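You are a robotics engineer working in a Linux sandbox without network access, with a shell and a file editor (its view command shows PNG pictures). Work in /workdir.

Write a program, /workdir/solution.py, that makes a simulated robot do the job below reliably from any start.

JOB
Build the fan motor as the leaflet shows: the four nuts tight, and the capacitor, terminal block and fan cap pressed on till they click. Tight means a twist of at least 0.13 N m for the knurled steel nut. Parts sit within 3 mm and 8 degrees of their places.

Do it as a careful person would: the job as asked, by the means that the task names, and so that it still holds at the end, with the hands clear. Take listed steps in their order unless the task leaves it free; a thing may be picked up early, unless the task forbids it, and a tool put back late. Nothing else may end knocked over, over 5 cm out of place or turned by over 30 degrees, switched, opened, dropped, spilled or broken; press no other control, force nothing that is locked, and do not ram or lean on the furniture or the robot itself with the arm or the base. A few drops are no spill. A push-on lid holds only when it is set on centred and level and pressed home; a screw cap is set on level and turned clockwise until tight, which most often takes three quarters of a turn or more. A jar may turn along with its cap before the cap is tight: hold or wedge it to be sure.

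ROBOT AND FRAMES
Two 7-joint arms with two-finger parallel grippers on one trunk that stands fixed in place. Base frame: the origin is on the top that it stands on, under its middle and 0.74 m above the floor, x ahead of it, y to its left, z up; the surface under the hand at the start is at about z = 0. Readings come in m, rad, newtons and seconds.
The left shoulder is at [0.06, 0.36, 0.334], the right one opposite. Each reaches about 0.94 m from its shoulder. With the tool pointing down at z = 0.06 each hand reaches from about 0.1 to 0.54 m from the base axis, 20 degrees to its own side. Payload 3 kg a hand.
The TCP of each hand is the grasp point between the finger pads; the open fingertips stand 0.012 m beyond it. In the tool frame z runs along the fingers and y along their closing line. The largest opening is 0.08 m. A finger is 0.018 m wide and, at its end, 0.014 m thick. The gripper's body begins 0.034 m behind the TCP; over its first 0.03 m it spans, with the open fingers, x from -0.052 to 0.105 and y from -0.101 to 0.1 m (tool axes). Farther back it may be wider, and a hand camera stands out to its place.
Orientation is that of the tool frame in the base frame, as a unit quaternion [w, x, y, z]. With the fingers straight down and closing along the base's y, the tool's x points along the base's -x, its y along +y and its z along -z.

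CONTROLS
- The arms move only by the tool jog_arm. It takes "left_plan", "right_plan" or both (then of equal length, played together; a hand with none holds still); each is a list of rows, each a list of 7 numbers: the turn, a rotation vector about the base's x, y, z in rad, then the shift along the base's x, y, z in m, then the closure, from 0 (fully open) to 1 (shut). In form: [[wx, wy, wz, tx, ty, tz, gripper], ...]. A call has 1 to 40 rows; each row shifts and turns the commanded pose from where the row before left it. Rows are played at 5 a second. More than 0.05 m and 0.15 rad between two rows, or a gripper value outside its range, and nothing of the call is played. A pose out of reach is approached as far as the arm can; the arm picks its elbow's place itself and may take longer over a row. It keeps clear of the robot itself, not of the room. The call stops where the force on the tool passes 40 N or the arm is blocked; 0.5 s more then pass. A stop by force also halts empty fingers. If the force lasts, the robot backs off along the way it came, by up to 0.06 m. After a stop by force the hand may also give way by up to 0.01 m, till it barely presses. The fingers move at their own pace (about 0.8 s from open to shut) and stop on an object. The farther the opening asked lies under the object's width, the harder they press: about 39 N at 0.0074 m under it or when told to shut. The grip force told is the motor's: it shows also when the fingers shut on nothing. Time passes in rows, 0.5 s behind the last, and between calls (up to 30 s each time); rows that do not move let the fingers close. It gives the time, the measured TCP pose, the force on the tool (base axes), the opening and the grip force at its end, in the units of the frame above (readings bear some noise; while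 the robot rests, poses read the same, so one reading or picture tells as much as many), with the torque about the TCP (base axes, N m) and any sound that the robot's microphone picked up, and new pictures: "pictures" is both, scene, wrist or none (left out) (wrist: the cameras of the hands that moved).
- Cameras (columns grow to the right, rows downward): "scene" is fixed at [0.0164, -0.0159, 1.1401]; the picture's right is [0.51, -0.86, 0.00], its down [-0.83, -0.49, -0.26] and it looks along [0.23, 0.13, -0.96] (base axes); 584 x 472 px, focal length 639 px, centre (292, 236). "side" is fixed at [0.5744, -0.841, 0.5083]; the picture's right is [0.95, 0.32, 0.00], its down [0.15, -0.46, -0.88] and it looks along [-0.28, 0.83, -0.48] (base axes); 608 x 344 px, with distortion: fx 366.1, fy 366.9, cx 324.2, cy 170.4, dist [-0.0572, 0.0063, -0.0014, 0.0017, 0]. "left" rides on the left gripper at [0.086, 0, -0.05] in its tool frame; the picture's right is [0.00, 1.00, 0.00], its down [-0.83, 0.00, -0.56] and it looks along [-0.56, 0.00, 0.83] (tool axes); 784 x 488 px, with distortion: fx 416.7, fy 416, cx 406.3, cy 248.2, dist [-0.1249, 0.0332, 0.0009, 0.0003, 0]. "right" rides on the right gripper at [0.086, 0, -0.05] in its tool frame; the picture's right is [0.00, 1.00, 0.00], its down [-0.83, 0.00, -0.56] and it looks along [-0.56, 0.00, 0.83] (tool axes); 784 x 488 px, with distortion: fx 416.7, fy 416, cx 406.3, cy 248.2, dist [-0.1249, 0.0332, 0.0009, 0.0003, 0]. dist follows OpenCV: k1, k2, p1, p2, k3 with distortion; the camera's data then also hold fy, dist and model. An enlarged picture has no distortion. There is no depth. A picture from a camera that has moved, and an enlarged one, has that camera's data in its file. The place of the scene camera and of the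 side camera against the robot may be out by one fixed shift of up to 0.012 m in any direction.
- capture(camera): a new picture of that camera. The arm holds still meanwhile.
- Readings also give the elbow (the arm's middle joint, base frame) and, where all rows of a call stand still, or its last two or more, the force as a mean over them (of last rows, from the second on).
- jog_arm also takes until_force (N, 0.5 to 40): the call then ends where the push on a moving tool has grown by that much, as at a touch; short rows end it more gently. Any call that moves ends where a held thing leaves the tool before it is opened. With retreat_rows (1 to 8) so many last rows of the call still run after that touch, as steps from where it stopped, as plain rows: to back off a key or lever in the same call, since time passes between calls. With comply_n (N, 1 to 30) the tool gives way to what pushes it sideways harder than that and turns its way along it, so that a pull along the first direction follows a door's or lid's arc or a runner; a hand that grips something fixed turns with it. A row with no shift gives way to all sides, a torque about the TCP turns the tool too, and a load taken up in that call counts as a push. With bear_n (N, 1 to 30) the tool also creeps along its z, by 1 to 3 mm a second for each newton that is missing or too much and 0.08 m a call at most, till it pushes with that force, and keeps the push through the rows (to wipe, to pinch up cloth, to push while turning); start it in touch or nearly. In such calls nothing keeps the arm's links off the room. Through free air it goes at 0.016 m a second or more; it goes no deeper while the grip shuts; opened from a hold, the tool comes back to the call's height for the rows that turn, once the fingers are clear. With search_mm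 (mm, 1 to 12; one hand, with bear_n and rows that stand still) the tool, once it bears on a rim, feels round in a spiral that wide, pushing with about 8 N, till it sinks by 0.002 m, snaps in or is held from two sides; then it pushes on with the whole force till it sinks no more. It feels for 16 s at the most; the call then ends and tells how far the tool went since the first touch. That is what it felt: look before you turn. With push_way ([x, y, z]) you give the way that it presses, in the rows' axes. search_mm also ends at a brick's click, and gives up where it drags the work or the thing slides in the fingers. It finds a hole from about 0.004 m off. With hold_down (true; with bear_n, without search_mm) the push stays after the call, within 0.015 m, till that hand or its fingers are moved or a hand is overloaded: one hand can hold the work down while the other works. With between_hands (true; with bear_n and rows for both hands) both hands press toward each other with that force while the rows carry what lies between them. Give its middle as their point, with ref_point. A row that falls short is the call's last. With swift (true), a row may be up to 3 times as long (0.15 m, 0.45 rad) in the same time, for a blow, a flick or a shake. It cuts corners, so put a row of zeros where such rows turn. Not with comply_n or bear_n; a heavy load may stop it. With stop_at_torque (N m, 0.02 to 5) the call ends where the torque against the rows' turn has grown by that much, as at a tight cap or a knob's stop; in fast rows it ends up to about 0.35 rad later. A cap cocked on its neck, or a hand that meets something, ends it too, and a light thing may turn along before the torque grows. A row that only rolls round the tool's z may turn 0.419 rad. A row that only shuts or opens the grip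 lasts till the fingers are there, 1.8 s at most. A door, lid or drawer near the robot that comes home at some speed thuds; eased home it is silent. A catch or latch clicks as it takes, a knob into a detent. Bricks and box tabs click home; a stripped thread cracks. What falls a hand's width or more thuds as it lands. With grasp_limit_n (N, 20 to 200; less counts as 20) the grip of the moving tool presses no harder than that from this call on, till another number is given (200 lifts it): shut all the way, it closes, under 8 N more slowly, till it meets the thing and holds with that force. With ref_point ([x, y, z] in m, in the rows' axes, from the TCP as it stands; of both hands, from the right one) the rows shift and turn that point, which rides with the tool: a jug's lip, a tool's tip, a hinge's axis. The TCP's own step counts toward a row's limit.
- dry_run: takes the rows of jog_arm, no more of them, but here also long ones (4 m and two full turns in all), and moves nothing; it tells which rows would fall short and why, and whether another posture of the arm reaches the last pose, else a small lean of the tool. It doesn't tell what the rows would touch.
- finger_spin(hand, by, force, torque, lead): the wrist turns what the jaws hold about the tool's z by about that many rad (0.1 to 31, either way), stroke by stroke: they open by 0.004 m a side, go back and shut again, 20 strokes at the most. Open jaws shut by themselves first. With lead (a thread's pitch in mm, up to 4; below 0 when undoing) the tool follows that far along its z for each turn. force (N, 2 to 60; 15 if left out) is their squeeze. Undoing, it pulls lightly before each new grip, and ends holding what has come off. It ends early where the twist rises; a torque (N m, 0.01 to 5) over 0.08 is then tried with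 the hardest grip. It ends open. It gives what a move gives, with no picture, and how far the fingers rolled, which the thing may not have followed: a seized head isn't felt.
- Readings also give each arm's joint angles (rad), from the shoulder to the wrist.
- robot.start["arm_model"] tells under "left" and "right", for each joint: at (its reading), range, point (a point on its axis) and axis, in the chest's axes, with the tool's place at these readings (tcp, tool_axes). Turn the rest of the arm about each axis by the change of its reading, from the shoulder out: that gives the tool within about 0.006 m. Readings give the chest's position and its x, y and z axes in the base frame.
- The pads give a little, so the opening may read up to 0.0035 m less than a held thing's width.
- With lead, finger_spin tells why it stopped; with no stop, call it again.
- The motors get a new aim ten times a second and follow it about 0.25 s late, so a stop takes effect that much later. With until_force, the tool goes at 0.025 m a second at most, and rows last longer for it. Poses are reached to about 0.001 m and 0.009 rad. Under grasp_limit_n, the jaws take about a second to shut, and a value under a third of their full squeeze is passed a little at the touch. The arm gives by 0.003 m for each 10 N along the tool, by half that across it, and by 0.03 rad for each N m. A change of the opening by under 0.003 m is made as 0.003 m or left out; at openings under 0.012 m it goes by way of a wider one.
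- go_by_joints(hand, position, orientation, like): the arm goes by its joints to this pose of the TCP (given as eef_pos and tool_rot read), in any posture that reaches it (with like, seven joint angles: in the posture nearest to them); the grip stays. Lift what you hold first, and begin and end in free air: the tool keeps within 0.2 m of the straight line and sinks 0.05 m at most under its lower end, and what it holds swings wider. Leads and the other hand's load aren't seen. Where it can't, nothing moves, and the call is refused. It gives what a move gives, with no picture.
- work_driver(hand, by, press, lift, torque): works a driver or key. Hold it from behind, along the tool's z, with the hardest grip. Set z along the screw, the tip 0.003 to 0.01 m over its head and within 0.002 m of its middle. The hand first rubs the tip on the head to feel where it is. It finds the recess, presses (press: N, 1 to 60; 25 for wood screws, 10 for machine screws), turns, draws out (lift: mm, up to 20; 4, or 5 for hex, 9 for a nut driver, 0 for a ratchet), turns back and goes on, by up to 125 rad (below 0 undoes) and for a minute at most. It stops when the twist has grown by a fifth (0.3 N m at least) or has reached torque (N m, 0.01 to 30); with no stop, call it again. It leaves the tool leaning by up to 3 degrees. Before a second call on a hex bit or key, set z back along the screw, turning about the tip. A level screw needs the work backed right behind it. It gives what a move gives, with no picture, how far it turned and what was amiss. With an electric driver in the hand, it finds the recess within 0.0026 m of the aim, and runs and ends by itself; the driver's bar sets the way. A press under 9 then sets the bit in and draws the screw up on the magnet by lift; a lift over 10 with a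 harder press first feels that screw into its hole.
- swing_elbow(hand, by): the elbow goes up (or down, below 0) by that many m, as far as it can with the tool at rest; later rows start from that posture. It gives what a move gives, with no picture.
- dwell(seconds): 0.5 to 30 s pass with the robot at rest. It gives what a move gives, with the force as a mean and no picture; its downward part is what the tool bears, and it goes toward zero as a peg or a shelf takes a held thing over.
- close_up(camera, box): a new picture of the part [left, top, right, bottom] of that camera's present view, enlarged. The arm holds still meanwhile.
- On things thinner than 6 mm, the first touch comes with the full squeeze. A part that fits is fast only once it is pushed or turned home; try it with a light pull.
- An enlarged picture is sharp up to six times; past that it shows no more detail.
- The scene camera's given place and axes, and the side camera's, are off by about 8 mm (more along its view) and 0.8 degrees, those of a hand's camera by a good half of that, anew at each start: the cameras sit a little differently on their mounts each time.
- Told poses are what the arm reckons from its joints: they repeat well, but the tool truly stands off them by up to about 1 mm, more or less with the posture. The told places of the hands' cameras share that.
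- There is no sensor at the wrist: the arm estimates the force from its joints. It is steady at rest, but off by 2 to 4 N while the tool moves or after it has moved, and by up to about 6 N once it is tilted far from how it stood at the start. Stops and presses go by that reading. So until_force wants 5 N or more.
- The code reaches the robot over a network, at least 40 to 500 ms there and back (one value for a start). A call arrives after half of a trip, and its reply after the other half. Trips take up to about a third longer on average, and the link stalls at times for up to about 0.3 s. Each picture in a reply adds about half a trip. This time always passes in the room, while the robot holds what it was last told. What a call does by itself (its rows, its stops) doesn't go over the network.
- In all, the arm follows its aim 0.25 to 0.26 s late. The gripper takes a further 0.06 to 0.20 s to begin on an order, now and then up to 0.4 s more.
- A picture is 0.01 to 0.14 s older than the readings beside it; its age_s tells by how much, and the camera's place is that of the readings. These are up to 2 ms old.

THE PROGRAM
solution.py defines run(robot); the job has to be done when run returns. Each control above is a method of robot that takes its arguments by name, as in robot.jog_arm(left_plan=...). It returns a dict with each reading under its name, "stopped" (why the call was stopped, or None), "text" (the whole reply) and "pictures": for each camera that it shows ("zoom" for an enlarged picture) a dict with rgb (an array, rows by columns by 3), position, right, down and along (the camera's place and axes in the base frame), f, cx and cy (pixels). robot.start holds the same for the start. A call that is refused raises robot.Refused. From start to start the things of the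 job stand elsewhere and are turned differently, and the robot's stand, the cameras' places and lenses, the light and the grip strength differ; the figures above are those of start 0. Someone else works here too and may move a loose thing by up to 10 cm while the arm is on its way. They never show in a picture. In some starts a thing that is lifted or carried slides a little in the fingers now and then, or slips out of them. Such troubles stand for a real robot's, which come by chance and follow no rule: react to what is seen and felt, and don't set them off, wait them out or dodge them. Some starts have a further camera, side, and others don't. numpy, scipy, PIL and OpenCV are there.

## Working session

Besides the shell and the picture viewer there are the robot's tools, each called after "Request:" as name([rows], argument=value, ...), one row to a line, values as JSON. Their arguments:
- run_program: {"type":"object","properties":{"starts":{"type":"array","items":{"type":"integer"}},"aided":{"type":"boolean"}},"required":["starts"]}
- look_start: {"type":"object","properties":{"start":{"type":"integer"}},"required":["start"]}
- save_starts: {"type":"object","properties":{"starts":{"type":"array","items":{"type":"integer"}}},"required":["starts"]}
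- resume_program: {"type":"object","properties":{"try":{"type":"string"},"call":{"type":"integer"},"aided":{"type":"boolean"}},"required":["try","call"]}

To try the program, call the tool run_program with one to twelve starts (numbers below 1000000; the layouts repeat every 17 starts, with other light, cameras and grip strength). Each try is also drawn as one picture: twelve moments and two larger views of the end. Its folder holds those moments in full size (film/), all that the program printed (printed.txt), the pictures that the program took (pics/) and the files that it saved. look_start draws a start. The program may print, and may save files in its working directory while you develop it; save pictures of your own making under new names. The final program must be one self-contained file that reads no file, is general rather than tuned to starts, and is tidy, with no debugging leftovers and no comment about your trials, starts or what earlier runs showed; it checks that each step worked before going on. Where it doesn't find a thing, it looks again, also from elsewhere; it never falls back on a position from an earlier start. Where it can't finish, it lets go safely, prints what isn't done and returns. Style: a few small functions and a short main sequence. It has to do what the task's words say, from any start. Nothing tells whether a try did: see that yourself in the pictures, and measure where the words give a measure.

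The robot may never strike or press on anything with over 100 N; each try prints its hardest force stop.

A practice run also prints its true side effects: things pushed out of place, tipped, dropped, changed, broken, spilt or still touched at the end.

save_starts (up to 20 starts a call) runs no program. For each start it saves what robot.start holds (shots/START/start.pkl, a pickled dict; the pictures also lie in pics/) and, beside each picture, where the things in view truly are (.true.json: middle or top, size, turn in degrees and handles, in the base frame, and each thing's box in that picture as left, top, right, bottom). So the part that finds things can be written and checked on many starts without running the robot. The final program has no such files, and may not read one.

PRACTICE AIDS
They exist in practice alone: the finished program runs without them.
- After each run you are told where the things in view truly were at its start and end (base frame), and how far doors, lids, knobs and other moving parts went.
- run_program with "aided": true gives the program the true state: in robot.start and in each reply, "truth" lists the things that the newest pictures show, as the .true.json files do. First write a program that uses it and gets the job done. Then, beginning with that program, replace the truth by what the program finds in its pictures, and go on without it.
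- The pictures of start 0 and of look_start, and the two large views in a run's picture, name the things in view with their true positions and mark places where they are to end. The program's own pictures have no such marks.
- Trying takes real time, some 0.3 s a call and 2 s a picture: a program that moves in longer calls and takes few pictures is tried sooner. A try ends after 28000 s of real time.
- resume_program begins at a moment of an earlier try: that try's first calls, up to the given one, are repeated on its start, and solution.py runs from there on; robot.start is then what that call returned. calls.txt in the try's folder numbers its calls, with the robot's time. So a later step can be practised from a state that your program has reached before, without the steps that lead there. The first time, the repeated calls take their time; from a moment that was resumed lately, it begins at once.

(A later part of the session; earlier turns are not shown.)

```bash
cd /workdir/runs && awk -F'[][ ]' '$2>=180 && $2<=235' 026_start28/log.txt | cut -c1-230 | head -70
```

```text
[180 402s cpu127 w935]   see refine sleeve fit 0.52 like 0.56 clear 1.0 [208.13 380.32   6.96  40.38  47.46 100.41] d [-0.04  0.12 -1.92] ERR[-1.5  1.3  0.9]t0
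[181 403s cpu127 w937]   gripped sleeve 10.8 want 11.74 N 37.5 [ 1.2 -0.8  1.4]
[183 407s cpu127 w945] INSTALL right sleeve (-69, 34, 12)
[186 412s cpu128 w957]   see check_load sleeve fit 0.46 like 0.44 clear 0.98 [ 349.07  203.33  148.05    5.83   -3.99 1278.85] d [-0.31  0.28  0.13] ERR[-1.9 -0.9  1.1]t4
[186 412s cpu128 w957]   see check_load sleeve fit 0.61 like 0.58 clear 0.96 [ 352.87  204.65  147.88   -9.76  -80.95 1277.8 ] ERR[ 0.  -0.4  0.8]t4
[186 412s cpu128 w957]   held sleeve gap 10.7 [  35.1    -0.    -50.09 -157.75 -589.54  506.81] change [  0.45  -0.14   0.61  10.91 -72.66   8.18]
[187 412s cpu128 w960]   see check_base base fit 0.91 like 0.74 clear 0.7 [  287.78   110.09    -0.19     1.42    -0.47 -1599.19] d [ 0.72 -0.05 -0.19] ERR[ 0.7  0.1 -0.2]t0
[189 414s cpu128 w965]   see check_load sleeve fit 0.84 like 0.52 clear 0.97 [ 324.52  178.36   88.74   -5.62    4.46 1278.73] d [ 0.1   0.36 -0.89] ERR[ 0.5 -0.4 -0.3]t1
[189 414s cpu128 w965]   held sleeve gap 10.7 [  38.19   -0.97  -48.02 -189.48 -656.91  498.01] change [ 0.   -0.01  0.   -0.    0.    0.  ]
[190 414s cpu128 w968]   see check_base base fit 0.91 like 0.7 clear 0.65 [  287.79   110.16    -0.34     2.2     -0.49 -1599.28] d [-0.06  0.02 -0.34] ERR[ 0.7  0.1 -0.3]t0
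[191 424s cpu128 w990]    > jog_arm {'until_force': 7} stopped in row 40 (right hand): 
[191 424s cpu128 w990]      at [322.7 177.8  75.9] [-1.7 -0.7  3.8] [0.01, -0.24, 0.2] gap 10.7
[192 426s cpu128 w994]      at [322.8 177.8  75.8] [-2.6 -2.7  8.7] [0.01, -0.22, 0.2] gap 10.7
[193 430s cpu128 w1011]    > jog_arm {'bear_n': 10, 'search_mm': 3} the right tool went since the first touch: [0.0001, -0.0013, 0.0]
[193 430s cpu128 w1011]    > jog_arm {'bear_n': 10, 'search_mm': 3} stopped in row 2 (right hand): it sank and bears again, or is held from two sides; the commanded pose is now the measured one
[193 430s cpu128 w1011]      at [322.8 176.7  75.7] [-0.7  0.6  2.6] [-0.03, -0.18, 0.2] gap 10.8
[193 430s cpu128 w1011] TROUBLE the sleeve does not go in in advance install lower
[194 435s cpu129 w1026] INSTALL right sleeve (-69, 34, 12)
[196 437s cpu130 w1036]   see check_load sleeve fit 0.85 like 0.55 clear 0.98 [ 361.18  197.78  146.91    1.71    3.48 1023.71] d [ 0.03  0.61 -0.9 ] ERR[ 0.3 -0.2 -0.1]t0
[196 437s cpu130 w1036]   held sleeve gap 10.8 [  38.19   -0.98  -48.02 -189.48 -656.91  498.01] change [ 0.    0.68  0.   -0.    0.    0.  ]
[197 437s cpu130 w1039]   see check_base base fit 0.89 like 0.72 clear 0.71 [  287.87   110.15    -0.09     1.15    -0.61 -1600.4 ] d [ 0.03 -0.02 -0.09] ERR[ 0.8  0.1 -0.1]t0
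[199 440s cpu130 w1044]   see check_load sleeve fit 0.81 like 0.54 clear 0.98 [ 323.93  178.18   88.84   10.3     3.73 1014.8 ] d [ 0.33  0.01 -0.75] ERR[ 0.2 -0.  -0.2]t1
[199 440s cpu130 w1044]   held sleeve gap 10.8 [  38.19   -0.3   -48.02 -189.48 -656.91  498.01] change [ 0.    0.03 -0.   -0.    0.    0.  ]
[200 440s cpu130 w1047]   see check_base base fit 0.9 like 0.71 clear 0.65 [  287.76   110.08    -0.2      1.7     -1.1  -1600.28] d [-0.18 -0.08 -0.2 ] ERR[ 0.7  0.1 -0.2]t0
[201 450s cpu130 w1070]    > jog_arm {'until_force': 7} stopped in row 40 (right hand): 
[201 450s cpu130 w1070]      at [323.2 177.6  75.8] [-0.6 -1.2  3.2] [0.07, -0.01, 0.17] gap 10.8
[202 451s cpu130 w1074]      at [323.2 177.7  75.7] [-3.4 -3.6  8.9] [0.03, -0.03, 0.17] gap 10.8
[203 457s cpu130 w1088]    > jog_arm {'bear_n': 10, 'search_mm': 3} the right tool went since the first touch: [-0.0007, -0.0006, -0.0003]
[203 457s cpu130 w1088]    > jog_arm {'bear_n': 10, 'search_mm': 3} stopped in row 2 (right hand): it sank and bears again, or is held from two sides; the commanded pose is now the measured one
[203 457s cpu130 w1088]      at [322.3 176.9  75.4] [ 0.1 -0.8  2.3] [0.04, 0.04, 0.11] gap 10.8
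[203 457s cpu130 w1088] TROUBLE the sleeve does not go in in advance install lower
[204 462s cpu131 w1096] INSTALL right sleeve (-69, 34, 12)
[206 465s cpu132 w1103]   see check_load sleeve fit 0.85 like 0.58 clear 0.98 [ 355.72  205.93  147.15   -4.81    2.31 1277.23] d [ 0.42 -0.16 -0.55] ERR[-0.3  0.1  0.2]t0
[206 465s cpu132 w1103]   held sleeve gap 10.8 [  38.19   -0.27  -48.02 -189.48 -656.91  498.01] change [ 0.   -0.46 -0.   -0.    0.    0.  ]
[207 465s cpu132 w1105]   see check_base base fit 0.89 like 0.71 clear 0.7 [  287.88   110.05    -0.12     1.13    -0.43 -1600.32] d [ 0.07 -0.05 -0.12] ERR[ 0.8  0.  -0.1]t0
[209 467s cpu132 w1109]   see check_load sleeve fit 0.84 like 0.54 clear 0.98 [ 323.4   178.13   89.31   -8.58   13.88 1284.74] d [ 0.1   0.17 -0.59] ERR[ 0.6 -0.5  0.3]t1
[209 467s cpu132 w1109]   held sleeve gap 10.8 [  38.19   -0.73  -48.02 -189.48 -656.91  498.01] change [ 0.   -0.01  0.   -0.    0.    0.  ]
[210 467s cpu132 w1112]   see check_base base fit 0.88 like 0.74 clear 0.65 [  287.66   110.03    -0.18     1.3      0.24 -1600.98] d [-0.24 -0.05 -0.18] ERR[ 0.6 -0.  -0.2]t0
[211 477s cpu132 w1129]    > jog_arm {'until_force': 7} stopped in row 40 (right hand): 
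[211 477s cpu132 w1129]      at [323.3 177.2  75.1] [-0.9  0.1  3.4] [-0.12, 0.03, 0.13] gap 10.8
[212 479s cpu132 w1132]      at [323.3 177.3  75.1] [-3.7 -2.4  9. ] [-0.16, 0.01, 0.13] gap 10.8
[213 485s cpu132 w1148]    > jog_arm {'bear_n': 10, 'search_mm': 3} the right tool went since the first touch: [0.0, -0.0004, -0.0002]
[213 485s cpu132 w1148]    > jog_arm {'bear_n': 10, 'search_mm': 3} stopped in row 2 (right hand): it sank and bears again, or is held from two sides; the commanded pose is now the measured one
[213 485s cpu132 w1148]      at [323.3 176.9  74.9] [ 0.1 -0.5  2.8] [-0.07, 0.07, 0.07] gap 10.8
[213 485s cpu132 w1148] TROUBLE the sleeve does not go in in advance install lower
[214 489s cpu132 w1157] SET right
[218 496s cpu134 w1173]   see check_load sleeve fit 0.87 like 0.69 clear 0.98 [ 250.94  -89.42   48.11  -19.09    6.69 1570.2 ] d [-0.04  0.22 -0.56] ERR[0.7 0.  0.1]t1
[218 496s cpu134 w1173]   held sleeve gap 10.8 [  38.19   -0.75  -48.02 -189.48 -656.91  498.01] change [ 0.    0.19 -0.   -0.    0.    0.  ]
[220 501s cpu134 w1181]    > jog_arm {'until_force': 6} stopped in row 10 (right hand): 
[220 501s cpu134 w1181]      at [250.5 -90.1  69.3] [-0.4  0.7  2.8] [-0.03, 0.01, 0.25] gap 10.8
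[223 505s cpu134 w1188]   set down [250.26 -90.49  35.95] [-0. -0.  1.]
[224 517s cpu144 w1212] PICK right sleeve [250.26 -90.49  35.95] top [250.26 -90.49 210.  ] tool [  250.26   -90.49    63.95 -1200.83  2903.04    -0.  ] [ 0.95 -0.48  0.01  2.9   0.01  0.72  0.17]
[225 517s cpu144 w1214]   see recognise sleeve fit 0.9 like 0.85 clear 1.0 [ 250.65  -90.4     5.94   -2.33   -3.27 1569.84] ERR[ 0.5  0.6 -0.1]t0
[227 519s cpu144 w1218]   see refine sleeve fit 0.99 like 0.88 clear 1.0 [ 250.61  -90.07    4.92   -0.1     1.12 1569.84] d [ 0.08  0.37 -1.02] ERR[ 0.6  1.  -1.1]t0
[229 523s cpu144 w1225]   see refine sleeve fit 0.91 like 0.82 clear 1.0 [ 250.56  -90.28    5.29   -0.65    1.05 1569.83] d [-0.06 -0.2   0.37] ERR[ 0.6  0.8 -0.7]t0
[230 525s cpu144 w1229]   gripped sleeve 11.2 want 11.85 N 38.1 [0.9 0.  1.2]
[232 528s cpu145 w1239] INSTALL right sleeve (-69, 34, 12)
[234 532s cpu145 w1251]   see check_load sleeve fit 0.91 like 0.64 clear 0.99 [ 324.84  179.11  154.      3.12   -5.44 1542.45] d [-0.23  0.18 -0.02] ERR[ 0.8 -0.  -1. ]t1
[234 532s cpu145 w1251]   held sleeve gap 11.2 [  0.21   0.   -55.44   1.07   2.59 783.7 ] change [ 0.    0.39  0.   -0.    0.   -0.  ]
[235 532s cpu145 w1254]   see check_base base fit 0.85 like 0.18 clear 0.37 [  287.82   109.65     0.54    -0.44    -0.52 -1601.65] d [ 0.16 -0.36  0.54] ERR[ 0.8 -0.3  0.5]t0
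```

```bash
cd /workdir/runs && awk -F'[][ ]' '$2>=520 && $2<=640' 026_start25/log.txt | cut -c1-210 | head -110
```

```text
[520 1771s cpu261 w5211] INSTALL left capacitor (62, 24, 12)
[523 1777s cpu262 w5227]   see check_load capacitor fit 0.95 like 0.64 clear 0.99 [  377.96   -62.55   164.      -6.01     7.81 -3119.22] d [ 0.18 -0.12  0.03] ERR[ 0.1  1.3 -1.5]t0
[523 1777s cpu262 w5227]   held capacitor gap 23.9 [   0.57   -0.    -46.51    0.04    0.07 1045.02] change [ 0. -0.  0. -0.  0. -0.]
[524 1777s cpu263 w5229]   see check_base base fit 0.75 like 0.45 clear 0.45 [  352.52    -1.37    -0.29     0.17    -0.09 -1548.7 ] d [ 0.32  0.17 -0.29] ERR[-0.5  1.6 -0.3]t0
[526 1779s cpu263 w5239]   see check_load capacitor fit 0.94 like 0.7 clear 0.99 [  378.19   -62.75    31.92   -11.59     0.69 -3118.99] d [ 0.2  -0.13  0.05] ERR[ 0.4  1.2 -1.6]t0
[526 1779s cpu263 w5239]   held capacitor gap 23.9 [   0.57   -0.    -46.51    0.04    0.07 1045.02] change [ 0.   -0.03  0.   -0.    0.   -0.  ]
[527 1779s cpu263 w5243]   see check_base base fit 0.81 like 0.26 clear 0.28 [  352.79    -1.31    -0.32     0.3      0.3  -1552.36] d [ 0.27  0.04 -0.32] ERR[-0.2  1.7 -0.3]t0
[528 1784s cpu263 w5263]    > jog_arm {'until_force': 7} stopped in row 12 (left hand): 
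[528 1784s cpu263 w5263]      at [377.6 -63.9  62.2] [ 0.5  0.1 -0.2] [0.03, 0.01, 0.01] gap 23.9
[528 1784s cpu263 w5263]   lowered [-0.6  -0.51  4.03] [ 0.5  0.1 -0.2] [ 0.94  0.44 -0.01  2.29  0.01  0.41 -3.25] ''
[529 1785s cpu263 w5273]      at [377.9 -64.4  61.3] [-2.3  2.8 11.8] [0.17, 0.05, -0.04] gap 23.9
[530 1787s cpu263 w5284]      at [378.6 -65.3  58.7] [-0.1  2.3 13.2] [-0.03, -0.03, -0.15] gap 23.9
[531 1789s cpu263 w5295]    > jog_arm {'bear_n': 22} heard: snap
[531 1789s cpu263 w5295]      at [378.6 -65.4  57.1] [-1.8  5.5 21.8] [0.12, 0.16, -0.25] gap 23.9
[532 1791s cpu263 w5306]   let go 27.8 [ 1.4 -0.1  1.6] 'snap'
[535 1794s cpu264 w5315]   proud capacitor -0.76 fit 0.83 like 0.78 clear 0.91 [  0.23  -0.15  -1.31 -30.52 -20.25  -0.03] ERR[-0.1  2.1 -0.8]t2
[536 1796s cpu264 w5319] STEP 15 fan
[539 1806s cpu265 w5338] PICK right fan [ 443.87 -450.22    8.32] top [ 443.98 -450.2   210.  ] tool [  443.88  -450.22    23.32  -221.61 -3133.06     0.35] [-0.2  -0.26 -0.03  2.71 -0.01  0.69 -0.08]
[540 1806s cpu265 w5340]   see recognise fan fit 0.96 like 0.84 clear 1.0 [ 444.18 -450.29    0.08   -0.92    2.48 1166.35] ERR[0.2 1.7 0.1]t0
[542 1808s cpu265 w5345]   see refine fan fit 0.9 like 0.82 clear 1.0 [ 444.37 -450.18   -0.44    4.38    2.37 1166.57] d [ 0.22  0.07 -0.52] ERR[ 0.4  1.8 -0.4]t0
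[543 1812s cpu265 w5354]    > jog_arm {'until_force': 8} stopped in row 13 (right hand): the force on the tool passed its limit at 40 N (the readings are from after the stop); the commanded pose is now the meas
[543 1812s cpu265 w5354]      at [ 444.  -450.4   22.1] [-1.   0.8 -0.6] [-0.07, 0.01, 0.17] gap 38.0
[545 1813s cpu265 w5357]   see refine fan fit 0.9 like 0.67 clear 0.82 [ 444.62 -450.24   -0.92    0.66    0.72 1166.42] d [ 0.22 -0.04 -0.48] ERR[ 1.6  1.8 -0.9]t0
[546 1815s cpu265 w5361]   gripped fan 20.5 want 21.91 N 36.7 [-0.9  0.5 -1.1]
[548 1818s cpu266 w5371] INSTALL right fan (-35, 0, 94)
[550 1822s cpu266 w5384]   see check_load fan fit 0.83 like 0.5 clear 0.77 [352.48  34.24 186.16   0.3    4.53 961.58] d [-0.02  0.1   0.07] ERR[ 0.5  1.3 -0.8]t0
[550 1822s cpu266 w5384]   held fan gap 20.5 [   0.38   -0.    -24.28   -1.83   -2.38 1310.99] change [ 0.    0.07  0.    0.    0.   -0.  ]
[551 1822s cpu266 w5387]   see check_base base fit 0.88 like 0.52 clear 0.46 [  351.92    -1.7     -0.13     0.33     0.24 -1551.56] d [-0.87 -0.41 -0.13] ERR[-1.1  1.3 -0.1]t0
[553 1824s cpu266 w5393]   see check_load fan fit 0.84 like 0.52 clear 0.77 [350.92  32.55 127.08   0.67   4.29 960.89] d [-0.07  0.01  0.12] ERR[ 1.   0.6 -0.9]t0
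[553 1824s cpu266 w5393]   held fan gap 20.5 [   0.38    0.07  -24.28   -1.83   -2.38 1310.99] change [ 0.   -0.03  0.    0.    0.   -0.  ]
[554 1824s cpu267 w5396]   see check_base base fit 0.78 like 0.4 clear 0.42 [  352.06    -1.75     0.19     0.27     0.46 -1543.78] d [ 0.14 -0.07  0.19] ERR[-0.9  1.2  0.2]t0
[555 1829s cpu267 w5416]   lowered [ 0.08  0.35 -1.39] [0.3 0.9 0. ] [ 0.68  0.23  0.25  2.44 -0.11  0.49  1.35] ''
[556 1831s cpu267 w5422]   let go 24.7 [0.3 1.1 0.2] ''
[558 1832s cpu267 w5428]   proud fan -0.91 fit 0.87 like 0.75 clear 0.98 [ 0.32  0.26 -0.96  1.89  2.93 -0.59] ERR[1.1 1.2 0.2]t0
[559 1835s cpu267 w5432] STEP 16 cap
[563 1851s cpu276 w5468] PICK left cap [ 127.09 -209.42    7.34] top [ 148.31 -169.95  210.  ] tool [ 124.89 -212.98   20.75 2528.08 1456.74 -455.63] [ 0.7   0.08  0.69  2.42  0.45  0.41 -1.1 ]
[564 1851s cpu276 w5471]   see recognise cap fit 0.92 like 0.82 clear 1.0 [ 127.21 -208.91   -2.38   -3.57    0.02 -100.  ] ERR[-250.8 -143.9  -32.4]t2
[566 1853s cpu276 w5476]   see refine cap fit 0.8 like 0.83 clear 1.0 [ 127.49 -208.34   -1.35   -3.79   -2.95  -99.96] d [0.26 0.57 1.03] ERR[-250.5 -143.3  -31.4]t2
[568 1857s cpu276 w5484]   see refine cap fit 0.9 like 0.66 clear 1.0 [ 127.41 -208.45   -1.54   -0.85    2.66  -99.94] d [-0.04 -0.12 -0.19] ERR[-250.6 -143.4  -31.5]t2
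[569 1859s cpu276 w5488]   gripped cap 15.1 want 15.99 N 38.7 [0.6 1.5 1.3]
[571 1862s cpu276 w5500] SET left
[572 1866s cpu277 w5512]    > go_by_joints  heard: thud
[572 1866s cpu277 w5512]    > go_by_joints  stopped (left hand): the held thing left the tool; the commanded pose is now the measured one
[572 1866s cpu277 w5512] TROUBLE a part slipped out of the fingers in set_down reach travel _cmd command
[574 1869s cpu277 w5517] FIND cap [ 192.69 -131.66  181.  ]
[577 1873s cpu278 w5527]   cand cap 0.77@[ 209. -107.   19.]
[578 1884s cpu286 w5554] PICK left cap [ 208.92 -106.71   19.  ] top [ 206.51 -104.87  210.  ] tool [ 208.72 -106.56   29.99  807.53 3013.85  -13.79] [ 1.24 -0.01  0.03  2.43 -0.03  0.7   0.77]
[579 1884s cpu287 w5556]   see recognise cap fit 0.33 like 0.6 clear 1.0 [ 207.78 -105.3     9.35    1.51  -22.84    0.24] ERR[-170.4  -40.3  -20.7]t2
[581 1887s cpu287 w5562]   see refine cap fit 0.29 like 0.62 clear 1.0 [ 205.23 -104.65    6.89    3.51   23.91    0.3 ] d [-2.22  0.64 -2.46] ERR[-172.6  -39.7  -23.1]t2
[581 1887s cpu287 w5562] TROUBLE the cap is not where it was in advance take_part pick refine
[585 1904s cpu295 w5597] PICK left cap [ 207.62 -105.32   16.35] top [ 205.37 -105.46  175.  ] tool [ 207.37 -105.33   27.34   -0.37 3118.75    2.36] [ 1.15  0.07  0.13  2.44 -0.05  0.62  1.31]
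[586 1904s cpu296 w5600]   see recognise cap fit 0.5 like 0.58 clear 1.0 [ 209.69 -106.93    9.78  -24.11 -433.3    -5.58] ERR[-171.2  -41.8  -20.9]t2
[588 1906s cpu296 w5606]   see refine cap fit 0.29 like 0.52 clear 1.0 [ 206.82 -106.6     7.24  -35.8  -433.32   -8.17] d [-2.87  0.42 -2.54] ERR[-174.1  -41.3  -23.4]t2
[588 1906s cpu296 w5606] TROUBLE the cap is not where it was in advance take_part pick refine
[592 1925s cpu306 w5648] PICK left cap [ 206.75 -106.76   16.13] top [ 177.2  -105.03  140.  ] tool [ 202.13 -106.49   26.11 1688.1  2187.1   343.37] [ 1.21  0.14  0.17  2.47 -0.86  0.6   0.81]
[593 1925s cpu306 w5650]   see recognise cap fit 0.38 like 0.66 clear 1.0 [ 207.97 -105.14    5.11  -26.99   -8.94    0.28] ERR[-170.1  -40.   -24.9]t2
[593 1925s cpu306 w5650] TROUBLE the cap needs another approach in advance take_part pick aim
[598 1941s cpu315 w5681] PICK left cap [ 207.91 -104.95   12.11] top [ 206.67 -101.23  210.  ] tool [ 207.81 -104.66   23.11  808.59 3019.36  -37.13] [ 1.11 -0.02  0.15  2.44  0.01  0.69  0.73]
[599 1941s cpu315 w5683]   see recognise cap fit 0.72 like 0.66 clear 1.0 [ 209.65 -107.18    0.11   -4.24  -12.44 -199.52] ERR[-168.4  -42.1  -29.9]t2
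[601 1944s cpu315 w5688]   see refine cap fit 0.67 like 0.73 clear 1.0 [ 209.8  -107.25   -0.51   -5.38   -7.33 -199.52] d [ 0.19 -0.07 -0.63] ERR[-168.2  -42.2  -30.5]t2
[603 1947s cpu315 w5694]   see refine cap fit 0.25 like 0.73 clear 1.0 [ 209.56 -107.09   -0.02    3.4    -1.96 -199.51] d [-0.21  0.09  0.5 ] ERR[-168.5  -42.1  -30. ]t2
[603 1947s cpu315 w5694] TROUBLE the cap is not where it was in advance take_part pick refine
[607 1966s cpu323 w5724] PICK left cap [ 209.75 -107.21    6.48] top [ 209.75 -107.21  210.  ] tool [ 209.75 -107.21   17.48  312.89 3125.97   -0.  ] [ 1.18  0.01  0.08  2.4  -0.    0.73  1.07]
[608 1966s cpu323 w5725]   see recognise cap fit 0.71 like 0.66 clear 1.0 [ 210.23 -106.85   -0.82    2.82  -12.32 -399.52] ERR[-167.9  -41.8  -30.8]t2
[610 1968s cpu323 w5730]   see refine cap fit 0.7 like 0.71 clear 1.0 [ 210.19 -107.32   -0.49    5.98   -8.47 -399.49] d [-0.02 -0.5   0.33] ERR[-167.9  -42.4  -30.5]t2
[612 1972s cpu323 w5737]   see refine cap fit 0.38 like 0.67 clear 1.0 [ 209.81 -107.37    0.06    0.12   -5.52 -399.48] d [-0.35 -0.01  0.55] ERR[-168.2  -42.4  -29.9]t2
[613 1974s cpu323 w5740]   gripped cap 14.8 want 15.93 N 40.6 [0.  1.9 0.8]
[615 1978s cpu324 w5752] INSTALL left cap (-35, 0, 109.5)
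[617 1980s cpu325 w5763]   see check_load cap fit 0.6 like 0.5 clear 0.93 [ 351.7    33.35  192.92    5.81   -7.98 -493.71] d [ 0.33 -0.19 -0.16] ERR[-26.4  98.3 162.9]t2
[617 1980s cpu325 w5763]   held cap gap 14.8 [  -0.16   -0.    -17.27   -0.2     1.47 -267.24] change [ 0.  -0.1  0.  -0.   0.  -0. ]
[618 1980s cpu325 w5765]   see check_base base fit 0.7 like 0.49 clear 0.46 [  352.17    -1.73    -0.05     0.07    -0.25 -1551.74] d [ 0.1   0.02 -0.05] ERR[-0.8  1.3 -0. ]t0
[620 1983s cpu325 w5771]   see check_load cap fit 0.62 like 0.46 clear 0.93 [ 352.1    33.53  125.99    8.3    -9.77 -502.53] d [ 0.26 -0.02 -0.07] ERR[-26.   98.5  96. ]t2
[620 1983s cpu325 w5771]   held cap gap 14.8 [  -0.16   -0.1   -17.27   -0.2     1.47 -267.24] change [ 0.    0.08  0.   -0.    0.   -0.  ]
[621 1983s cpu325 w5774]   see check_base base fit 0.67 like 0.39 clear 0.41 [  351.64    -1.48    -1.04     0.39     0.55 -1542.68] d [-0.52  0.23 -1.04] ERR[-1.4  1.5 -1. ]t0
[622 1986s cpu325 w5782]    > jog_arm {'until_force': 7} stopped in row 7 (left hand): 
[622 1986s cpu325 w5782]      at [350.7  32.4 135.3] [0.8 0.3 1.4] [-0.04, -0.06, -0.16] gap 14.8
[623 1987s cpu325 w5789]      at [350.8  32.8 134.9] [0.7 0.7 7.1] [0.13, -0.04, -0.11] gap 14.8
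[624 2004s cpu325 w5902]    > jog_arm {'bear_n': 10, 'search_mm': 3} the left tool went since the first touch: [-0.0025, -0.0005, 0.0001]
[624 2004s cpu325 w5902]      at [348.3  32.2 134.8] [ 1.6 -0.8  4.1] [0.21, -0.16, -0.15] gap 14.6
[624 2004s cpu325 w5902] TROUBLE the cap does not go in in advance install lower
[625 2007s cpu326 w5910] INSTALL left cap (-35, 0, 109.5)
[627 2009s cpu327 w5919]   see check_load cap fit 0.56 like 0.49 clear 0.91 [ 351.68   33.33  192.26   -0.51  -12.46 -498.46] d [ 0.34 -0.19 -0.16] ERR[-26.4  98.4 162.3]t2
[627 2009s cpu327 w5919]   held cap gap 14.6 [  -0.16   -0.02  -17.27   -0.2     1.47 -267.24] change [ 0.   -0.09  0.   -0.    0.   -0.  ]
[628 2009s cpu327 w5921]   see check_base base fit 0.68 like 0.5 clear 0.46 [  352.06    -1.59    -0.09     0.1      0.02 -1551.97] d [ 0.42 -0.11 -0.09] ERR[-0.9  1.4 -0.1]t0
[630 2011s cpu327 w5928]   see check_load cap fit 0.56 like 0.44 clear 0.91 [ 351.29   33.22  126.42    4.26  -10.12 -498.44] d [ 0.35 -0.14 -0.17] ERR[-26.8  98.2  96.4]t2
[630 2011s cpu327 w5928]   held cap gap 14.6 [  -0.16   -0.11  -17.27   -0.2     1.47 -267.24] change [ 0.   -0.06  0.   -0.    0.   -0.  ]
[631 2011s cpu327 w5931]   see check_base base fit 0.66 like 0.4 clear 0.41 [  351.44    -1.33    -1.11     0.52     0.36 -1542.53] d [-0.63  0.24 -1.11] ERR[-1.6  1.7 -1.1]t0
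[632 2015s cpu327 w5942]    > jog_arm {'until_force': 7} stopped in row 9 (left hand): 
[632 2015s cpu327 w5942]      at [350.8  32.3 134.9] [1.8 0.  2. ] [0.14, -0.02, -0.2] gap 14.6
[633 2016s cpu327 w5950]      at [350.7  32.2 134.7] [1.7 0.7 8.5] [0.12, 0.05, -0.1] gap 14.6
[634 2033s cpu327 w6047]    > jog_arm {'bear_n': 10, 'search_mm': 3} the left tool went since the first touch: [-0.003, -0.0004, 0.0]
[634 2033s cpu327 w6047]      at [347.7  32.  134.7] [1.6 0.7 6.4] [0.01, 0.16, -0.12] gap 14.6
[634 2033s cpu327 w6047] TROUBLE the cap does not go in in advance install lower
[635 2035s cpu328 w6054] INSTALL left cap (-35, 0, 109.5)
[637 2038s cpu328 w6063]   see check_load cap fit 0.54 like 0.47 clear 0.91 [351.24  34.64 192.37   6.16 -12.93 546.96] d [ 0.25  0.31 -0.17] ERR[-26.8  99.6 162.4]t2
[637 2038s cpu328 w6063]   held cap gap 14.6 [  -0.16   -0.17  -17.27   -0.2     1.47 -267.24] change [ 0.    0.04  0.   -0.    0.   -0.  ]
[638 2038s cpu328 w6066]   see check_base base fit 0.7 like 0.31 clear 0.4 [  352.43    -1.39    -0.03     0.02     0.03 -1545.22] d [ 0.99 -0.07 -0.03] ERR[-0.6  1.6 -0. ]t0
[640 2041s cpu329 w6071]   see check_load cap fit 0.55 like 0.47 clear 0.91 [351.41  33.85 126.21   5.78 -12.06 554.94] d [ 0.27  0.28 -0.18] ERR[-26.7  98.8  96.2]t2
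[640 2041s cpu329 w6071]   held cap gap 14.6 [  -0.16   -0.13  -17.27   -0.2     1.47 -267.24] change [ 0.   -0.02  0.   -0.    0.   -0.  ]
```

```bash
cd /workdir/runs/026_start25 && python3 -c "
import cv2,numpy as np
fs=['o564_cap.jpg','o566_cap.jpg','o579_cap.jpg','o599_cap.jpg','o601_cap.jpg','o617_cap.jpg']
ims=[cv2.resize(cv2.imread(f),(600,374)) for f in fs]
cv2.imwrite('/workdir/tmp/v.png',np.vstack([np.hstack(ims[:3]),np.hstack(ims[3:])]))
"; cat printed.txt | tail -5; ls
```

```text
Stopped: the cap does not go in. Not fitted: cap.
calls 733 cpu 349 | 339: the nut is not where it was; 344: the nut is gone from its place; 572: a part slipped out of the fingers; 581: the cap is not where it was; 588: the cap is not where it was; 593: the cap needs another approach; 603: the cap is not where it was; 624: the cap does not go in; 634: the cap does not go in; 644: the cap does not go in; 673: the cap does not go in; 683: the cap does not go in; 693: the cap does not go in; 720: the cap does not go in; 721: the cap does not go in
calls.txt
film
film.png
log.txt
o056_rotor.jpg
o058_bearing.jpg
o060_bearing.jpg
o062_bearing.jpg
o067_bearing.jpg
o068_base.jpg
o070_bearing.jpg
o071_base.jpg
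o075_built_bearing.jpg
o085_stator.jpg
o087_stator.jpg
o089_stator.jpg
o097_stator.jpg
o098_base.jpg
o100_stator.jpg
o101_base.jpg
o105_built_stator.jpg
o108_rotor.jpg
o110_rotor.jpg
o112_rotor.jpg
o117_rotor.jpg
o118_base.jpg
o120_rotor.jpg
o121_base.jpg
o127_built_rotor.jpg
o132_sleeve.jpg
o134_sleeve.jpg
o136_sleeve.jpg
o141_sleeve.jpg
o142_base.jpg
o144_sleeve.jpg
o145_base.jpg
o149_built_sleeve.jpg
o152_sleeve.jpg
o154_sleeve.jpg
o156_sleeve.jpg
o162_sleeve.jpg
o163_base.jpg
o165_sleeve.jpg
o166_base.jpg
o170_built_sleeve.jpg
o173_sleeve.jpg
o175_sleeve.jpg
o177_sleeve.jpg
o182_sleeve.jpg
o183_base.jpg
o185_sleeve.jpg
o186_base.jpg
o190_built_sleeve.jpg
o195_sleeve.jpg
o197_sleeve.jpg
o199_sleeve.jpg
o206_sleeve.jpg
o207_base.jpg
o209_sleeve.jpg
o210_base.jpg
o215_built_sleeve.jpg
o218_shield.jpg
o220_shield.jpg
o222_shield.jpg
o227_shield.jpg
o228_base.jpg
o230_shield.jpg
o231_base.jpg
o235_built_shield.jpg
o241_bearing.jpg
o243_bearing.jpg
o245_bearing.jpg
o254_bearing.jpg
o261_bearing.jpg
o263_bearing.jpg
o265_bearing.jpg
o270_bearing.jpg
o271_base.jpg
o273_bearing.jpg
o274_base.jpg
o278_built_bearing.jpg
o281_nut.jpg
o283_nut.jpg
o285_nut.jpg
o290_nut.jpg
o291_base.jpg
o293_nut.jpg
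o294_base.jpg
o303_built_nut.jpg
o309_nut.jpg
o311_nut.jpg
o313_nut.jpg
o318_nut.jpg
o319_base.jpg
o321_nut.jpg
o322_base.jpg
o333_built_nut.jpg
o337_nut.jpg
o339_nut.jpg
o344_nut.jpg
o359_nut.jpg
o361_nut.jpg
o363_nut.jpg
o369_nut.jpg
o370_base.jpg
o372_nut.jpg
o373_base.jpg
o383_built_nut.jpg
o394_nut.jpg
o396_nut.jpg
o398_nut.jpg
o410_nut.jpg
o411_base.jpg
o413_nut.jpg
o414_base.jpg
o424_built_nut.jpg
o427_block.jpg
o429_block.jpg
o431_block.jpg
o437_block.jpg
o445_block.jpg
o447_block.jpg
o449_block.jpg
o455_block.jpg
o465_block.jpg
o467_block.jpg
o469_block.jpg
o474_block.jpg
o475_base.jpg
o477_block.jpg
o478_base.jpg
o487_built_block.jpg
o493_capacitor.jpg
o495_capacitor.jpg
o497_capacitor.jpg
o505_capacitor.jpg
o513_capacitor.jpg
o515_capacitor.jpg
o517_capacitor.jpg
o523_capacitor.jpg
o524_base.jpg
o526_capacitor.jpg
o527_base.jpg
o535_built_capacitor.jpg
o540_fan.jpg
o542_fan.jpg
o545_fan.jpg
o550_fan.jpg
o551_base.jpg
o553_fan.jpg
o554_base.jpg
o558_built_fan.jpg
o564_cap.jpg
o566_cap.jpg
o568_cap.jpg
o579_cap.jpg
o581_cap.jpg
o586_cap.jpg
o588_cap.jpg
o593_cap.jpg
o599_cap.jpg
o601_cap.jpg
o603_cap.jpg
o608_cap.jpg
o610_cap.jpg
o612_cap.jpg
o617_cap.jpg
o618_base.jpg
o620_cap.jpg
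o621_base.jpg
o627_cap.jpg
o628_base.jpg
o630_cap.jpg
o631_base.jpg
o637_cap.jpg
o638_base.jpg
o640_cap.jpg
o641_base.jpg
o648_cap.jpg
o657_cap.jpg
o659_cap.jpg
o661_cap.jpg
o666_cap.jpg
o667_base.jpg
o669_cap.jpg
o670_base.jpg
o676_cap.jpg
o677_base.jpg
o679_cap.jpg
o680_base.jpg
o686_cap.jpg
o687_base.jpg
o689_cap.jpg
o690_base.jpg
o697_cap.jpg
o704_cap.jpg
o706_cap.jpg
o708_cap.jpg
o713_cap.jpg
o714_base.jpg
o716_cap.jpg
o717_base.jpg
o724_cap.jpg
pics
printed.txt
solution.py
state056_0bearing.pkl
state076_1stator.pkl
state106_2rotor.pkl
state128_3sleeve.pkl
state150_4sleeve.pkl
state171_5sleeve.pkl
state191_6sleeve.pkl
state216_7shield.pkl
state236_8bearing.pkl
state279_9nut.pkl
state304_10nut.pkl
state334_11nut.pkl
state384_12nut.pkl
state425_13block.pkl
state488_14capacitor.pkl
state536_15fan.pkl
state559_16cap.pkl
```

View /workdir/tmp/v.png

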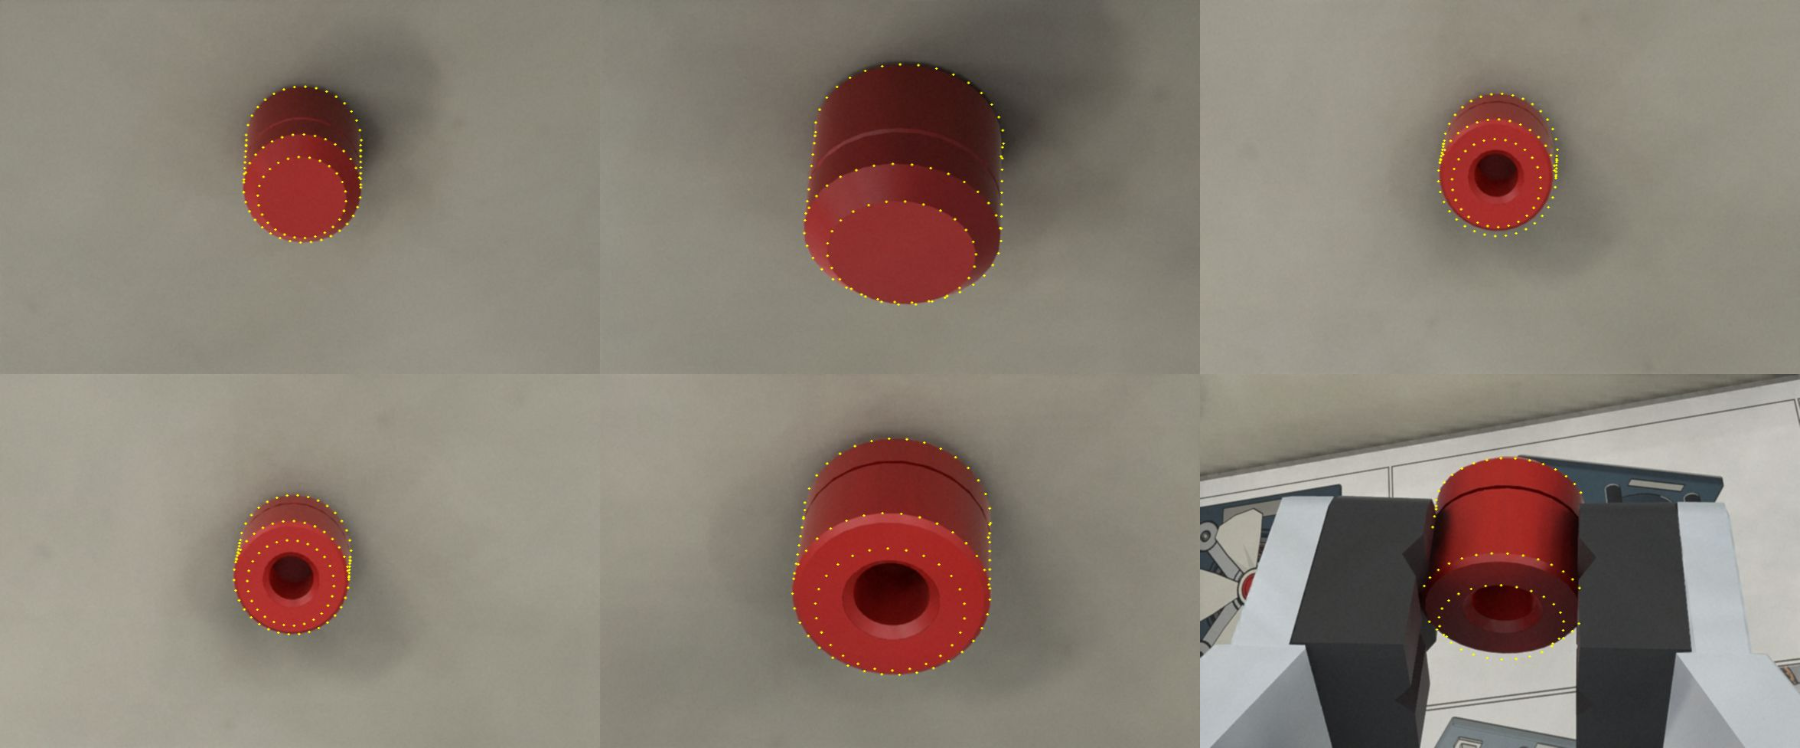

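```bash
cd /workdir/runs && awk -F'[][ ]' '($2>=376 && $2<=392) || ($2>=505 && $2<=535)' 026_start23/log.txt | cut -c1-200 | head -40; echo; awk -F'[][ ]' '($2>=678 && $2<=700)' 026_start28/log.txt | cut -c1-200 | head -24; echo;  awk -F'[][ ]' '($2>=335 && $2<=360)' 026_start25/log.txt | cut -c1-200 | head -24
```

```text
[377 1144s cpu232 w3175] PICK right nut [ 338.3  -101.48   11.3 ] top [ 338.3  -101.48  210.  ] tool [  338.3   -101.48    22.3   1194.51 -2905.64     0.  ] [ 0.7  -0.3   0.05  2.75  0.02  0.7  -0.04]
[378 1144s cpu232 w3177]   see recognise nut fit 0.65 like 0.77 clear 1.0 [ 340.29  -97.97    5.57   85.59 -262.11 1037.14] ERR[ 1.2  1.8 -1.2]t0
[378 1144s cpu232 w3177] TROUBLE the nut needs another approach in advance take_part pick aim
[385 1167s cpu243 w3221] PICK left nut [339.16 -99.23  11.85] top [ 314.21 -126.91  210.  ] tool [  337.24  -101.36    22.47 -2632.17 -1513.04  -382.38] [ 1.03  0.22  0.12  2.11 -0.33  0.96 -0.74]
[386 1167s cpu243 w3222]   see recognise nut fit 0.8 like 0.82 clear 1.0 [ 337.8  -101.63    4.92    0.02   -5.75 1041.95] ERR[-0.2 -0.6 -1.6]t0
[388 1170s cpu243 w3228]   see refine nut fit 0.71 like 0.73 clear 1.0 [ 337.87 -101.93    3.92  -13.91   -1.25 1041.88] d [ 0.05 -0.21 -1.  ] ERR[-0.2 -0.9 -2.6]t0
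[390 1173s cpu243 w3236]   see refine nut fit 0.8 like 0.72 clear 1.0 [ 338.01 -101.66    4.54   -7.64   -0.02 1041.88] d [0.16 0.24 0.62] ERR[-0.  -0.6 -2. ]t0
[391 1175s cpu243 w3238]   gripped nut 17.0 want 17.9 N 24.6 [-0.5  0.  -1.7]
[508 1783s cpu283 w5125] PICK left block [ 116.61 -157.45   14.58] top [ 116.61 -157.45  210.  ] tool [ 116.61 -157.45   26.63 1568.59 2721.97    0.  ] [ 0.72  0.12  0.74  2.3  -0.12  0.75  0.5 ]
[509 1783s cpu284 w5127]   see recognise block fit 0.85 like 0.83 clear 1.0 [ 118.59 -156.91   -1.05   11.48    0.22 -965.11] 
[511 1786s cpu284 w5134]   see refine block fit 0.62 like 0.88 clear 1.0 [ 118.67 -157.07   -1.72    8.37    5.47 -965.46] d [ 0.14 -0.16 -0.66] 
[513 1790s cpu284 w5141]   see refine block fit 0.27 like 0.84 clear 1.0 [ 118.36 -157.19   -1.53  -13.23   15.91 -981.32] d [-0.13  0.02  0.19] 
[513 1790s cpu284 w5141] TROUBLE the block is not where it was in advance take_part pick refine
[517 1802s cpu285 w5163] PICK left block [ 118.68 -157.17    8.23] top [ 118.68 -157.17  210.  ] tool [  118.68  -157.17    20.28 -1458.34 -2782.6     -0.  ] [ 0.84  0.11  0.62  2.3  -0.09  0.75  0.56
[518 1802s cpu285 w5165]   see recognise block fit 0.9 like 0.85 clear 1.0 [ 118.56 -157.37   -2.25  -10.2    13.86 -967.62] 
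[520 1804s cpu285 w5170]   see refine block fit 0.55 like 0.82 clear 1.0 [ 118.59 -157.59   -3.15  -34.95   25.78 -972.28] d [ 0.25 -0.06 -0.91] 
[522 1808s cpu286 w5178]   see refine block fit 0.57 like 0.83 clear 1.0 [ 118.54 -157.15   -1.57   -5.91   10.8  -974.5 ] d [-0.31  0.26  1.58] 
[523 1809s cpu286 w5181]   gripped block 14.1 want 14.8 N 25.3 [-0.7 -0.5  0.5]
[525 1813s cpu286 w5191] INSTALL left block (62, -28, 14.8)
[530 1822s cpu287 w5221]   see check_load block fit 0.7 like 0.77 clear 0.89 [ 260.9    28.08  190.12   15.07    0.4  1584.22] d [-0.61  0.23  0.42] 
[530 1822s cpu287 w5221]   held block gap 14.1 [ -0.81   0.   -20.56   0.    -1.78  -0.  ] change [ 0.    0.72  0.    0.   -0.    0.  ]
[531 1822s cpu287 w5224]   see check_base base fit 0.77 like 0.49 clear 0.47 [  288.72    89.78    -1.       0.07    -0.32 -1558.62] d [-0.03 -0.57 -1.  ] ERR[-0.3 -0.2 -1. ]t0
[533 1825s cpu287 w5233]   see check_load block fit 0.75 like 0.71 clear 0.89 [ 260.77   27.23   30.99   -0.1     9.65 1584.33] d [0.14 0.1  0.46] 
[533 1825s cpu287 w5233]   held block gap 14.1 [ -0.81   0.72 -20.56   0.    -1.78  -0.  ] change [ 0.   -0.05  0.    0.   -0.    0.  ]
[534 1825s cpu287 w5236]   see check_base base fit 0.48 like 0.35 clear 0.35 [  288.74    87.43    -1.47    -0.27     0.37 -1559.16] d [ 0.04 -2.35 -1.47] ERR[-0.2 -2.6 -1.5]t0
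[535 1828s cpu287 w5245]    > jog_arm {'until_force': 7} stopped in row 8 (left hand): 
[535 1828s cpu287 w5245]      at [263.   26.9  40.9] [ 0.5  0.  -0.3] [0.12, -0.06, -0.06] gap 14.1

[681 2113s cpu364 w5755] PICK left capacitor [ 125.36 -103.66   24.96] top [ 125.36 -103.66  210.  ] tool [  125.36  -103.66    46.46 -2284.84 -2156.18     0.  ] [-0.3   0.3   1.72  2.46 -0.43  0.77  
[682 2113s cpu364 w5757]   see recognise capacitor fit 0.57 like 0.83 clear 1.0 [ 126.37 -110.17    5.07  -61.67  285.93 2809.43] ERR[ 0.1 -2.2  4.1]t0
[684 2115s cpu365 w5762]   see refine capacitor fit 0.38 like 0.6 clear 1.0 [ 126.53 -107.68    2.25  -61.93  251.93 2812.84] d [ 0.06  1.93 -2.72] ERR[ 0.2 -0.3  1.3]t0
[686 2119s cpu365 w5769]   see refine capacitor fit 0.23 like 0.5 clear 1.0 [ 126.19 -103.53    0.53  -47.07  180.38 2818.13] d [-0.28  2.91 -1.52] ERR[-0.1  2.6 -0.2]t0
[686 2119s cpu365 w5769] TROUBLE the capacitor is not where it was in advance take_part pick refine
[690 2136s cpu372 w5801] PICK left capacitor [ 126.16 -103.26   26.34] top [ 131.47 -131.03  210.  ] tool [ 125.85  -99.39   47.49 2176.63 2057.33 -170.49] [-0.28  0.22  1.67  2.5  -0.41  0.52  0.09]
[691 2136s cpu372 w5803]   see recognise capacitor fit 0.64 like 0.85 clear 1.0 [ 125.52 -108.29    6.52  -38.68  235.13 2614.99] ERR[-0.1 -1.   5.6]t0
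[693 2138s cpu372 w5807]   see refine capacitor fit 0.35 like 0.62 clear 1.0 [ 125.52 -107.21    3.06  -31.04  230.29 2614.99] d [ 0.11  0.96 -3.45] ERR[ 0.  -0.1  2.2]t0
[695 2142s cpu373 w5813]   see refine capacitor fit 0.4 like 0.53 clear 1.0 [ 126.05 -103.53    0.55  -29.41  173.22 2618.95] d [ 0.29  2.68 -2.35] ERR[ 0.3  2.6 -0.2]t0
[696 2144s cpu373 w5816]   gripped capacitor 23.7 want 24.87 N 37.6 [-1.   0.  -0.2]
[698 2148s cpu374 w5824] INSTALL left capacitor (62, 24, 12)

[336 1061s cpu195 w3041] PICK left nut [ 299.71 -287.83   10.43] top [ 300.54 -292.36  210.  ] tool [  299.77  -288.19    21.42 -2698.76  1558.3     33.3 ] [ 0.8   0.66  0.53  1.52 -0.36  1.09 -2.77]
[337 1061s cpu196 w3043]   see recognise nut fit 0.88 like 0.76 clear 1.0 [ 300.01 -287.51    4.01   10.79   -2.05   -0.19] ERR[-1.   1.4 -2.5]t0
[339 1063s cpu196 w3047]   see refine nut fit 0.01 like 0.0 clear 1.0 [ 298.83 -289.27    3.     26.87    5.86   -0.16] d [-1.13 -1.87 -1.01] ERR[-41.1  38.6  -3.5]t0
[339 1063s cpu196 w3048] TROUBLE the nut is not where it was in advance take_part pick refine
[343 1079s cpu204 w3076] PICK left nut [ 300.   -287.58   10.51] top [ 299.71 -289.08  210.  ] tool [  299.97  -287.69    21.51 -2711.57  1565.86     5.66] [ 0.83  0.62  0.48  1.57 -0.33  1.04 -2.79]
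[344 1079s cpu204 w3078]   see recognise nut fit 0.01 like 0.01 clear 1.0 [ 295.67 -286.13    6.43    9.61    0.49   -0.17] ERR[28.7 78.8 -0.1]t0
[344 1079s cpu204 w3078] TROUBLE the nut is gone from its place in build advance take_part pick
[346 1081s cpu204 w3081] FIND nut [ 300.   -287.58   10.51]
[352 1092s cpu204 w3100]   cand nut 0.70@[ 369. -358.   10.]
[358 1117s cpu217 w3141] PICK left nut [ 369.41 -358.4     9.82] top [ 367.78 -356.68  210.  ] tool [ 369.28 -358.26   20.82 1562.69 2706.7    -7.45] [ 1.15  0.91  0.03  1.   -0.03  1.22  0.13]
[359 1117s cpu217 w3143]   see recognise nut fit 0.82 like 0.72 clear 1.0 [ 369.89 -357.74    3.83   -3.37    3.   -200.03] ERR[-0.1  0.3 -2.7]t0
```

```bash
cd /workdir/runs && grep -h "proud" 026_start*/log.txt | awk '{print $6, $7, $9, $11}' | sort -k1,1 -k2,2n | awk '{a[$1]=a[$1]" "$2"("$3")"} END{for(k in a) print k, a[k]}'; grep -c "passed its limit" 026_start*/log.txt; grep -h -B3 "passed its limit" 026_start*/log.txt | grep -E "passed|see|INSTALL|MEND" | cut -c1-110 | head -50
```

```text
rotor  -0.97(0.91) -0.95(0.93) -0.93(0.88) -0.76(0.91) -0.51(0.84) -0.42(0.92) -0.24(0.89)
fan  -0.91(0.87) -0.6(0.76) -0.55(0.86) -0.54(0.89) -0.12(0.83)
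cap  -0.03(0.85) 0.03(0.82) 3.78(0.67) 4.16(0.73)
nut  -0.93(0.85) -0.63(0.97) -0.25(0.92) -0.0(0.21) -0.0(0.27) -0.0(0.95) 0.0(0.13) 0.0(0.18) 0.0(0.21) 0.0(0.23) 0.0(0.25) 0.0(0.3) 0.0(0.31) 0.0(0.88) 0.07(0.81) 0.13(0.87) 0.21(0.84) 0.24(0.81) 0.25(0.93) 0.27(0.9) 0.45(0.9) 0.61(0.91) 1.96(0.77) 2.88(0.71) 3.92(0.58)
capacitor  -0.76(0.83) -0.68(0.83) -0.08(0.75) 0.0(0.33) 0.0(0.48)
block  -0.0(0.94) 0.37(0.84) 2.09(0.68) 3.08(0.55) 3.1(0.6) 3.18(0.62) 3.23(0.69)
stator  -0.49(0.75) -0.48(0.88) -0.21(0.84) -0.16(0.86) -0.09(0.8) 0.0(0.73) 1.1(0.76)
shield  -0.41(0.96) -0.33(0.93) -0.15(0.86) 0.3(0.89) 0.55(0.76) 0.77(0.72)
bearing  -0.32(0.92) -0.3(0.96) -0.01(0.95) 0.0(0.36) 0.0(0.47) 0.0(0.48) 0.07(0.93) 0.11(0.93) 0.19(0.91) 0.28(0.94) 0.45(0.91) 0.45(0.93) 0.64(0.9)
sleeve  -0.79(0.88) -0.56(0.58) -0.52(0.74) -0.52(0.77) -0.49(0.83) -0.41(0.79) -0.41(0.91) -0.32(0.84) -0.31(0.86) -0.2(0.89) -0.04(0.91) -0.03(0.85) 0.0(0.28) 0.18(0.64) 0.23(0.8) 0.24(0.87) 0.25(0.67) 0.29(0.63) 0.29(0.8) 0.3(0.77) 0.38(0.88) 0.55(0.67) 0.57(0.66) 0.73(0.78) 0.73(0.8) 0.8(0.8) 0.92(0.83)
026_start17/log.txt:0
026_start19/log.txt:3
026_start22/log.txt:0
026_start23/log.txt:3
026_start24/log.txt:1
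026_start25/log.txt:1
026_start27/log.txt:0
026_start28/log.txt:1
[440 1513s cpu220 w4477]    > finger_spin {'by': 16, 'force': 35, 'torque': 0.17} stopped: the force on the to
[441 1521s cpu220 w4508]    > finger_spin {'by': 16, 'force': 35, 'torque': 0.17} stopped: the force on the to
[442 1524s cpu220 w4521]    > finger_spin {'by': 2, 'force': 60, 'torque': 0.3} stopped: the force on the tool
[293 606s cpu179 w1457]   see check_load bearing fit 0.91 like 0.79 clear 0.94 [ 288.73  125.11  125.35    6.8
[294 606s cpu179 w1460]   see check_base base fit 0.85 like 0.36 clear 0.4 [  289.25    89.73    -0.9     -0.6
[295 613s cpu179 w1475]    > jog_arm {'until_force': 7} stopped in row 23 (left hand): the force on the tool p
[544 1847s cpu288 w5322]    > jog_arm {'bear_n': 10, 'search_mm': 2} stopped in row 2 (left hand): the force o
[550 1859s cpu288 w5363]    > jog_arm {'bear_n': 10, 'search_mm': 2} stopped in row 2 (left hand): the force o
[582 2464s cpu261 w7491]    > jog_arm {'bear_n': 10, 'search_mm': 2} stopped in row 2 (left hand): the force o
[540 1806s cpu265 w5340]   see recognise fan fit 0.96 like 0.84 clear 1.0 [ 444.18 -450.29    0.08   -0.92    
[542 1808s cpu265 w5345]   see refine fan fit 0.9 like 0.82 clear 1.0 [ 444.37 -450.18   -0.44    4.38    2.37
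[543 1812s cpu265 w5354]    > jog_arm {'until_force': 8} stopped in row 13 (right hand): the force on the tool
[320 691s cpu175 w1600]   see check_load bearing fit 0.91 like 0.73 clear 1.0 [ 287.12  145.74  126.24    4.04
[321 691s cpu175 w1602]   see check_base base fit 0.76 like 0.56 clear 0.5 [  287.     110.19    -0.5     -0.5
[322 697s cpu175 w1614]    > jog_arm {'until_force': 7} stopped in row 23 (left hand): the force on the tool p
```

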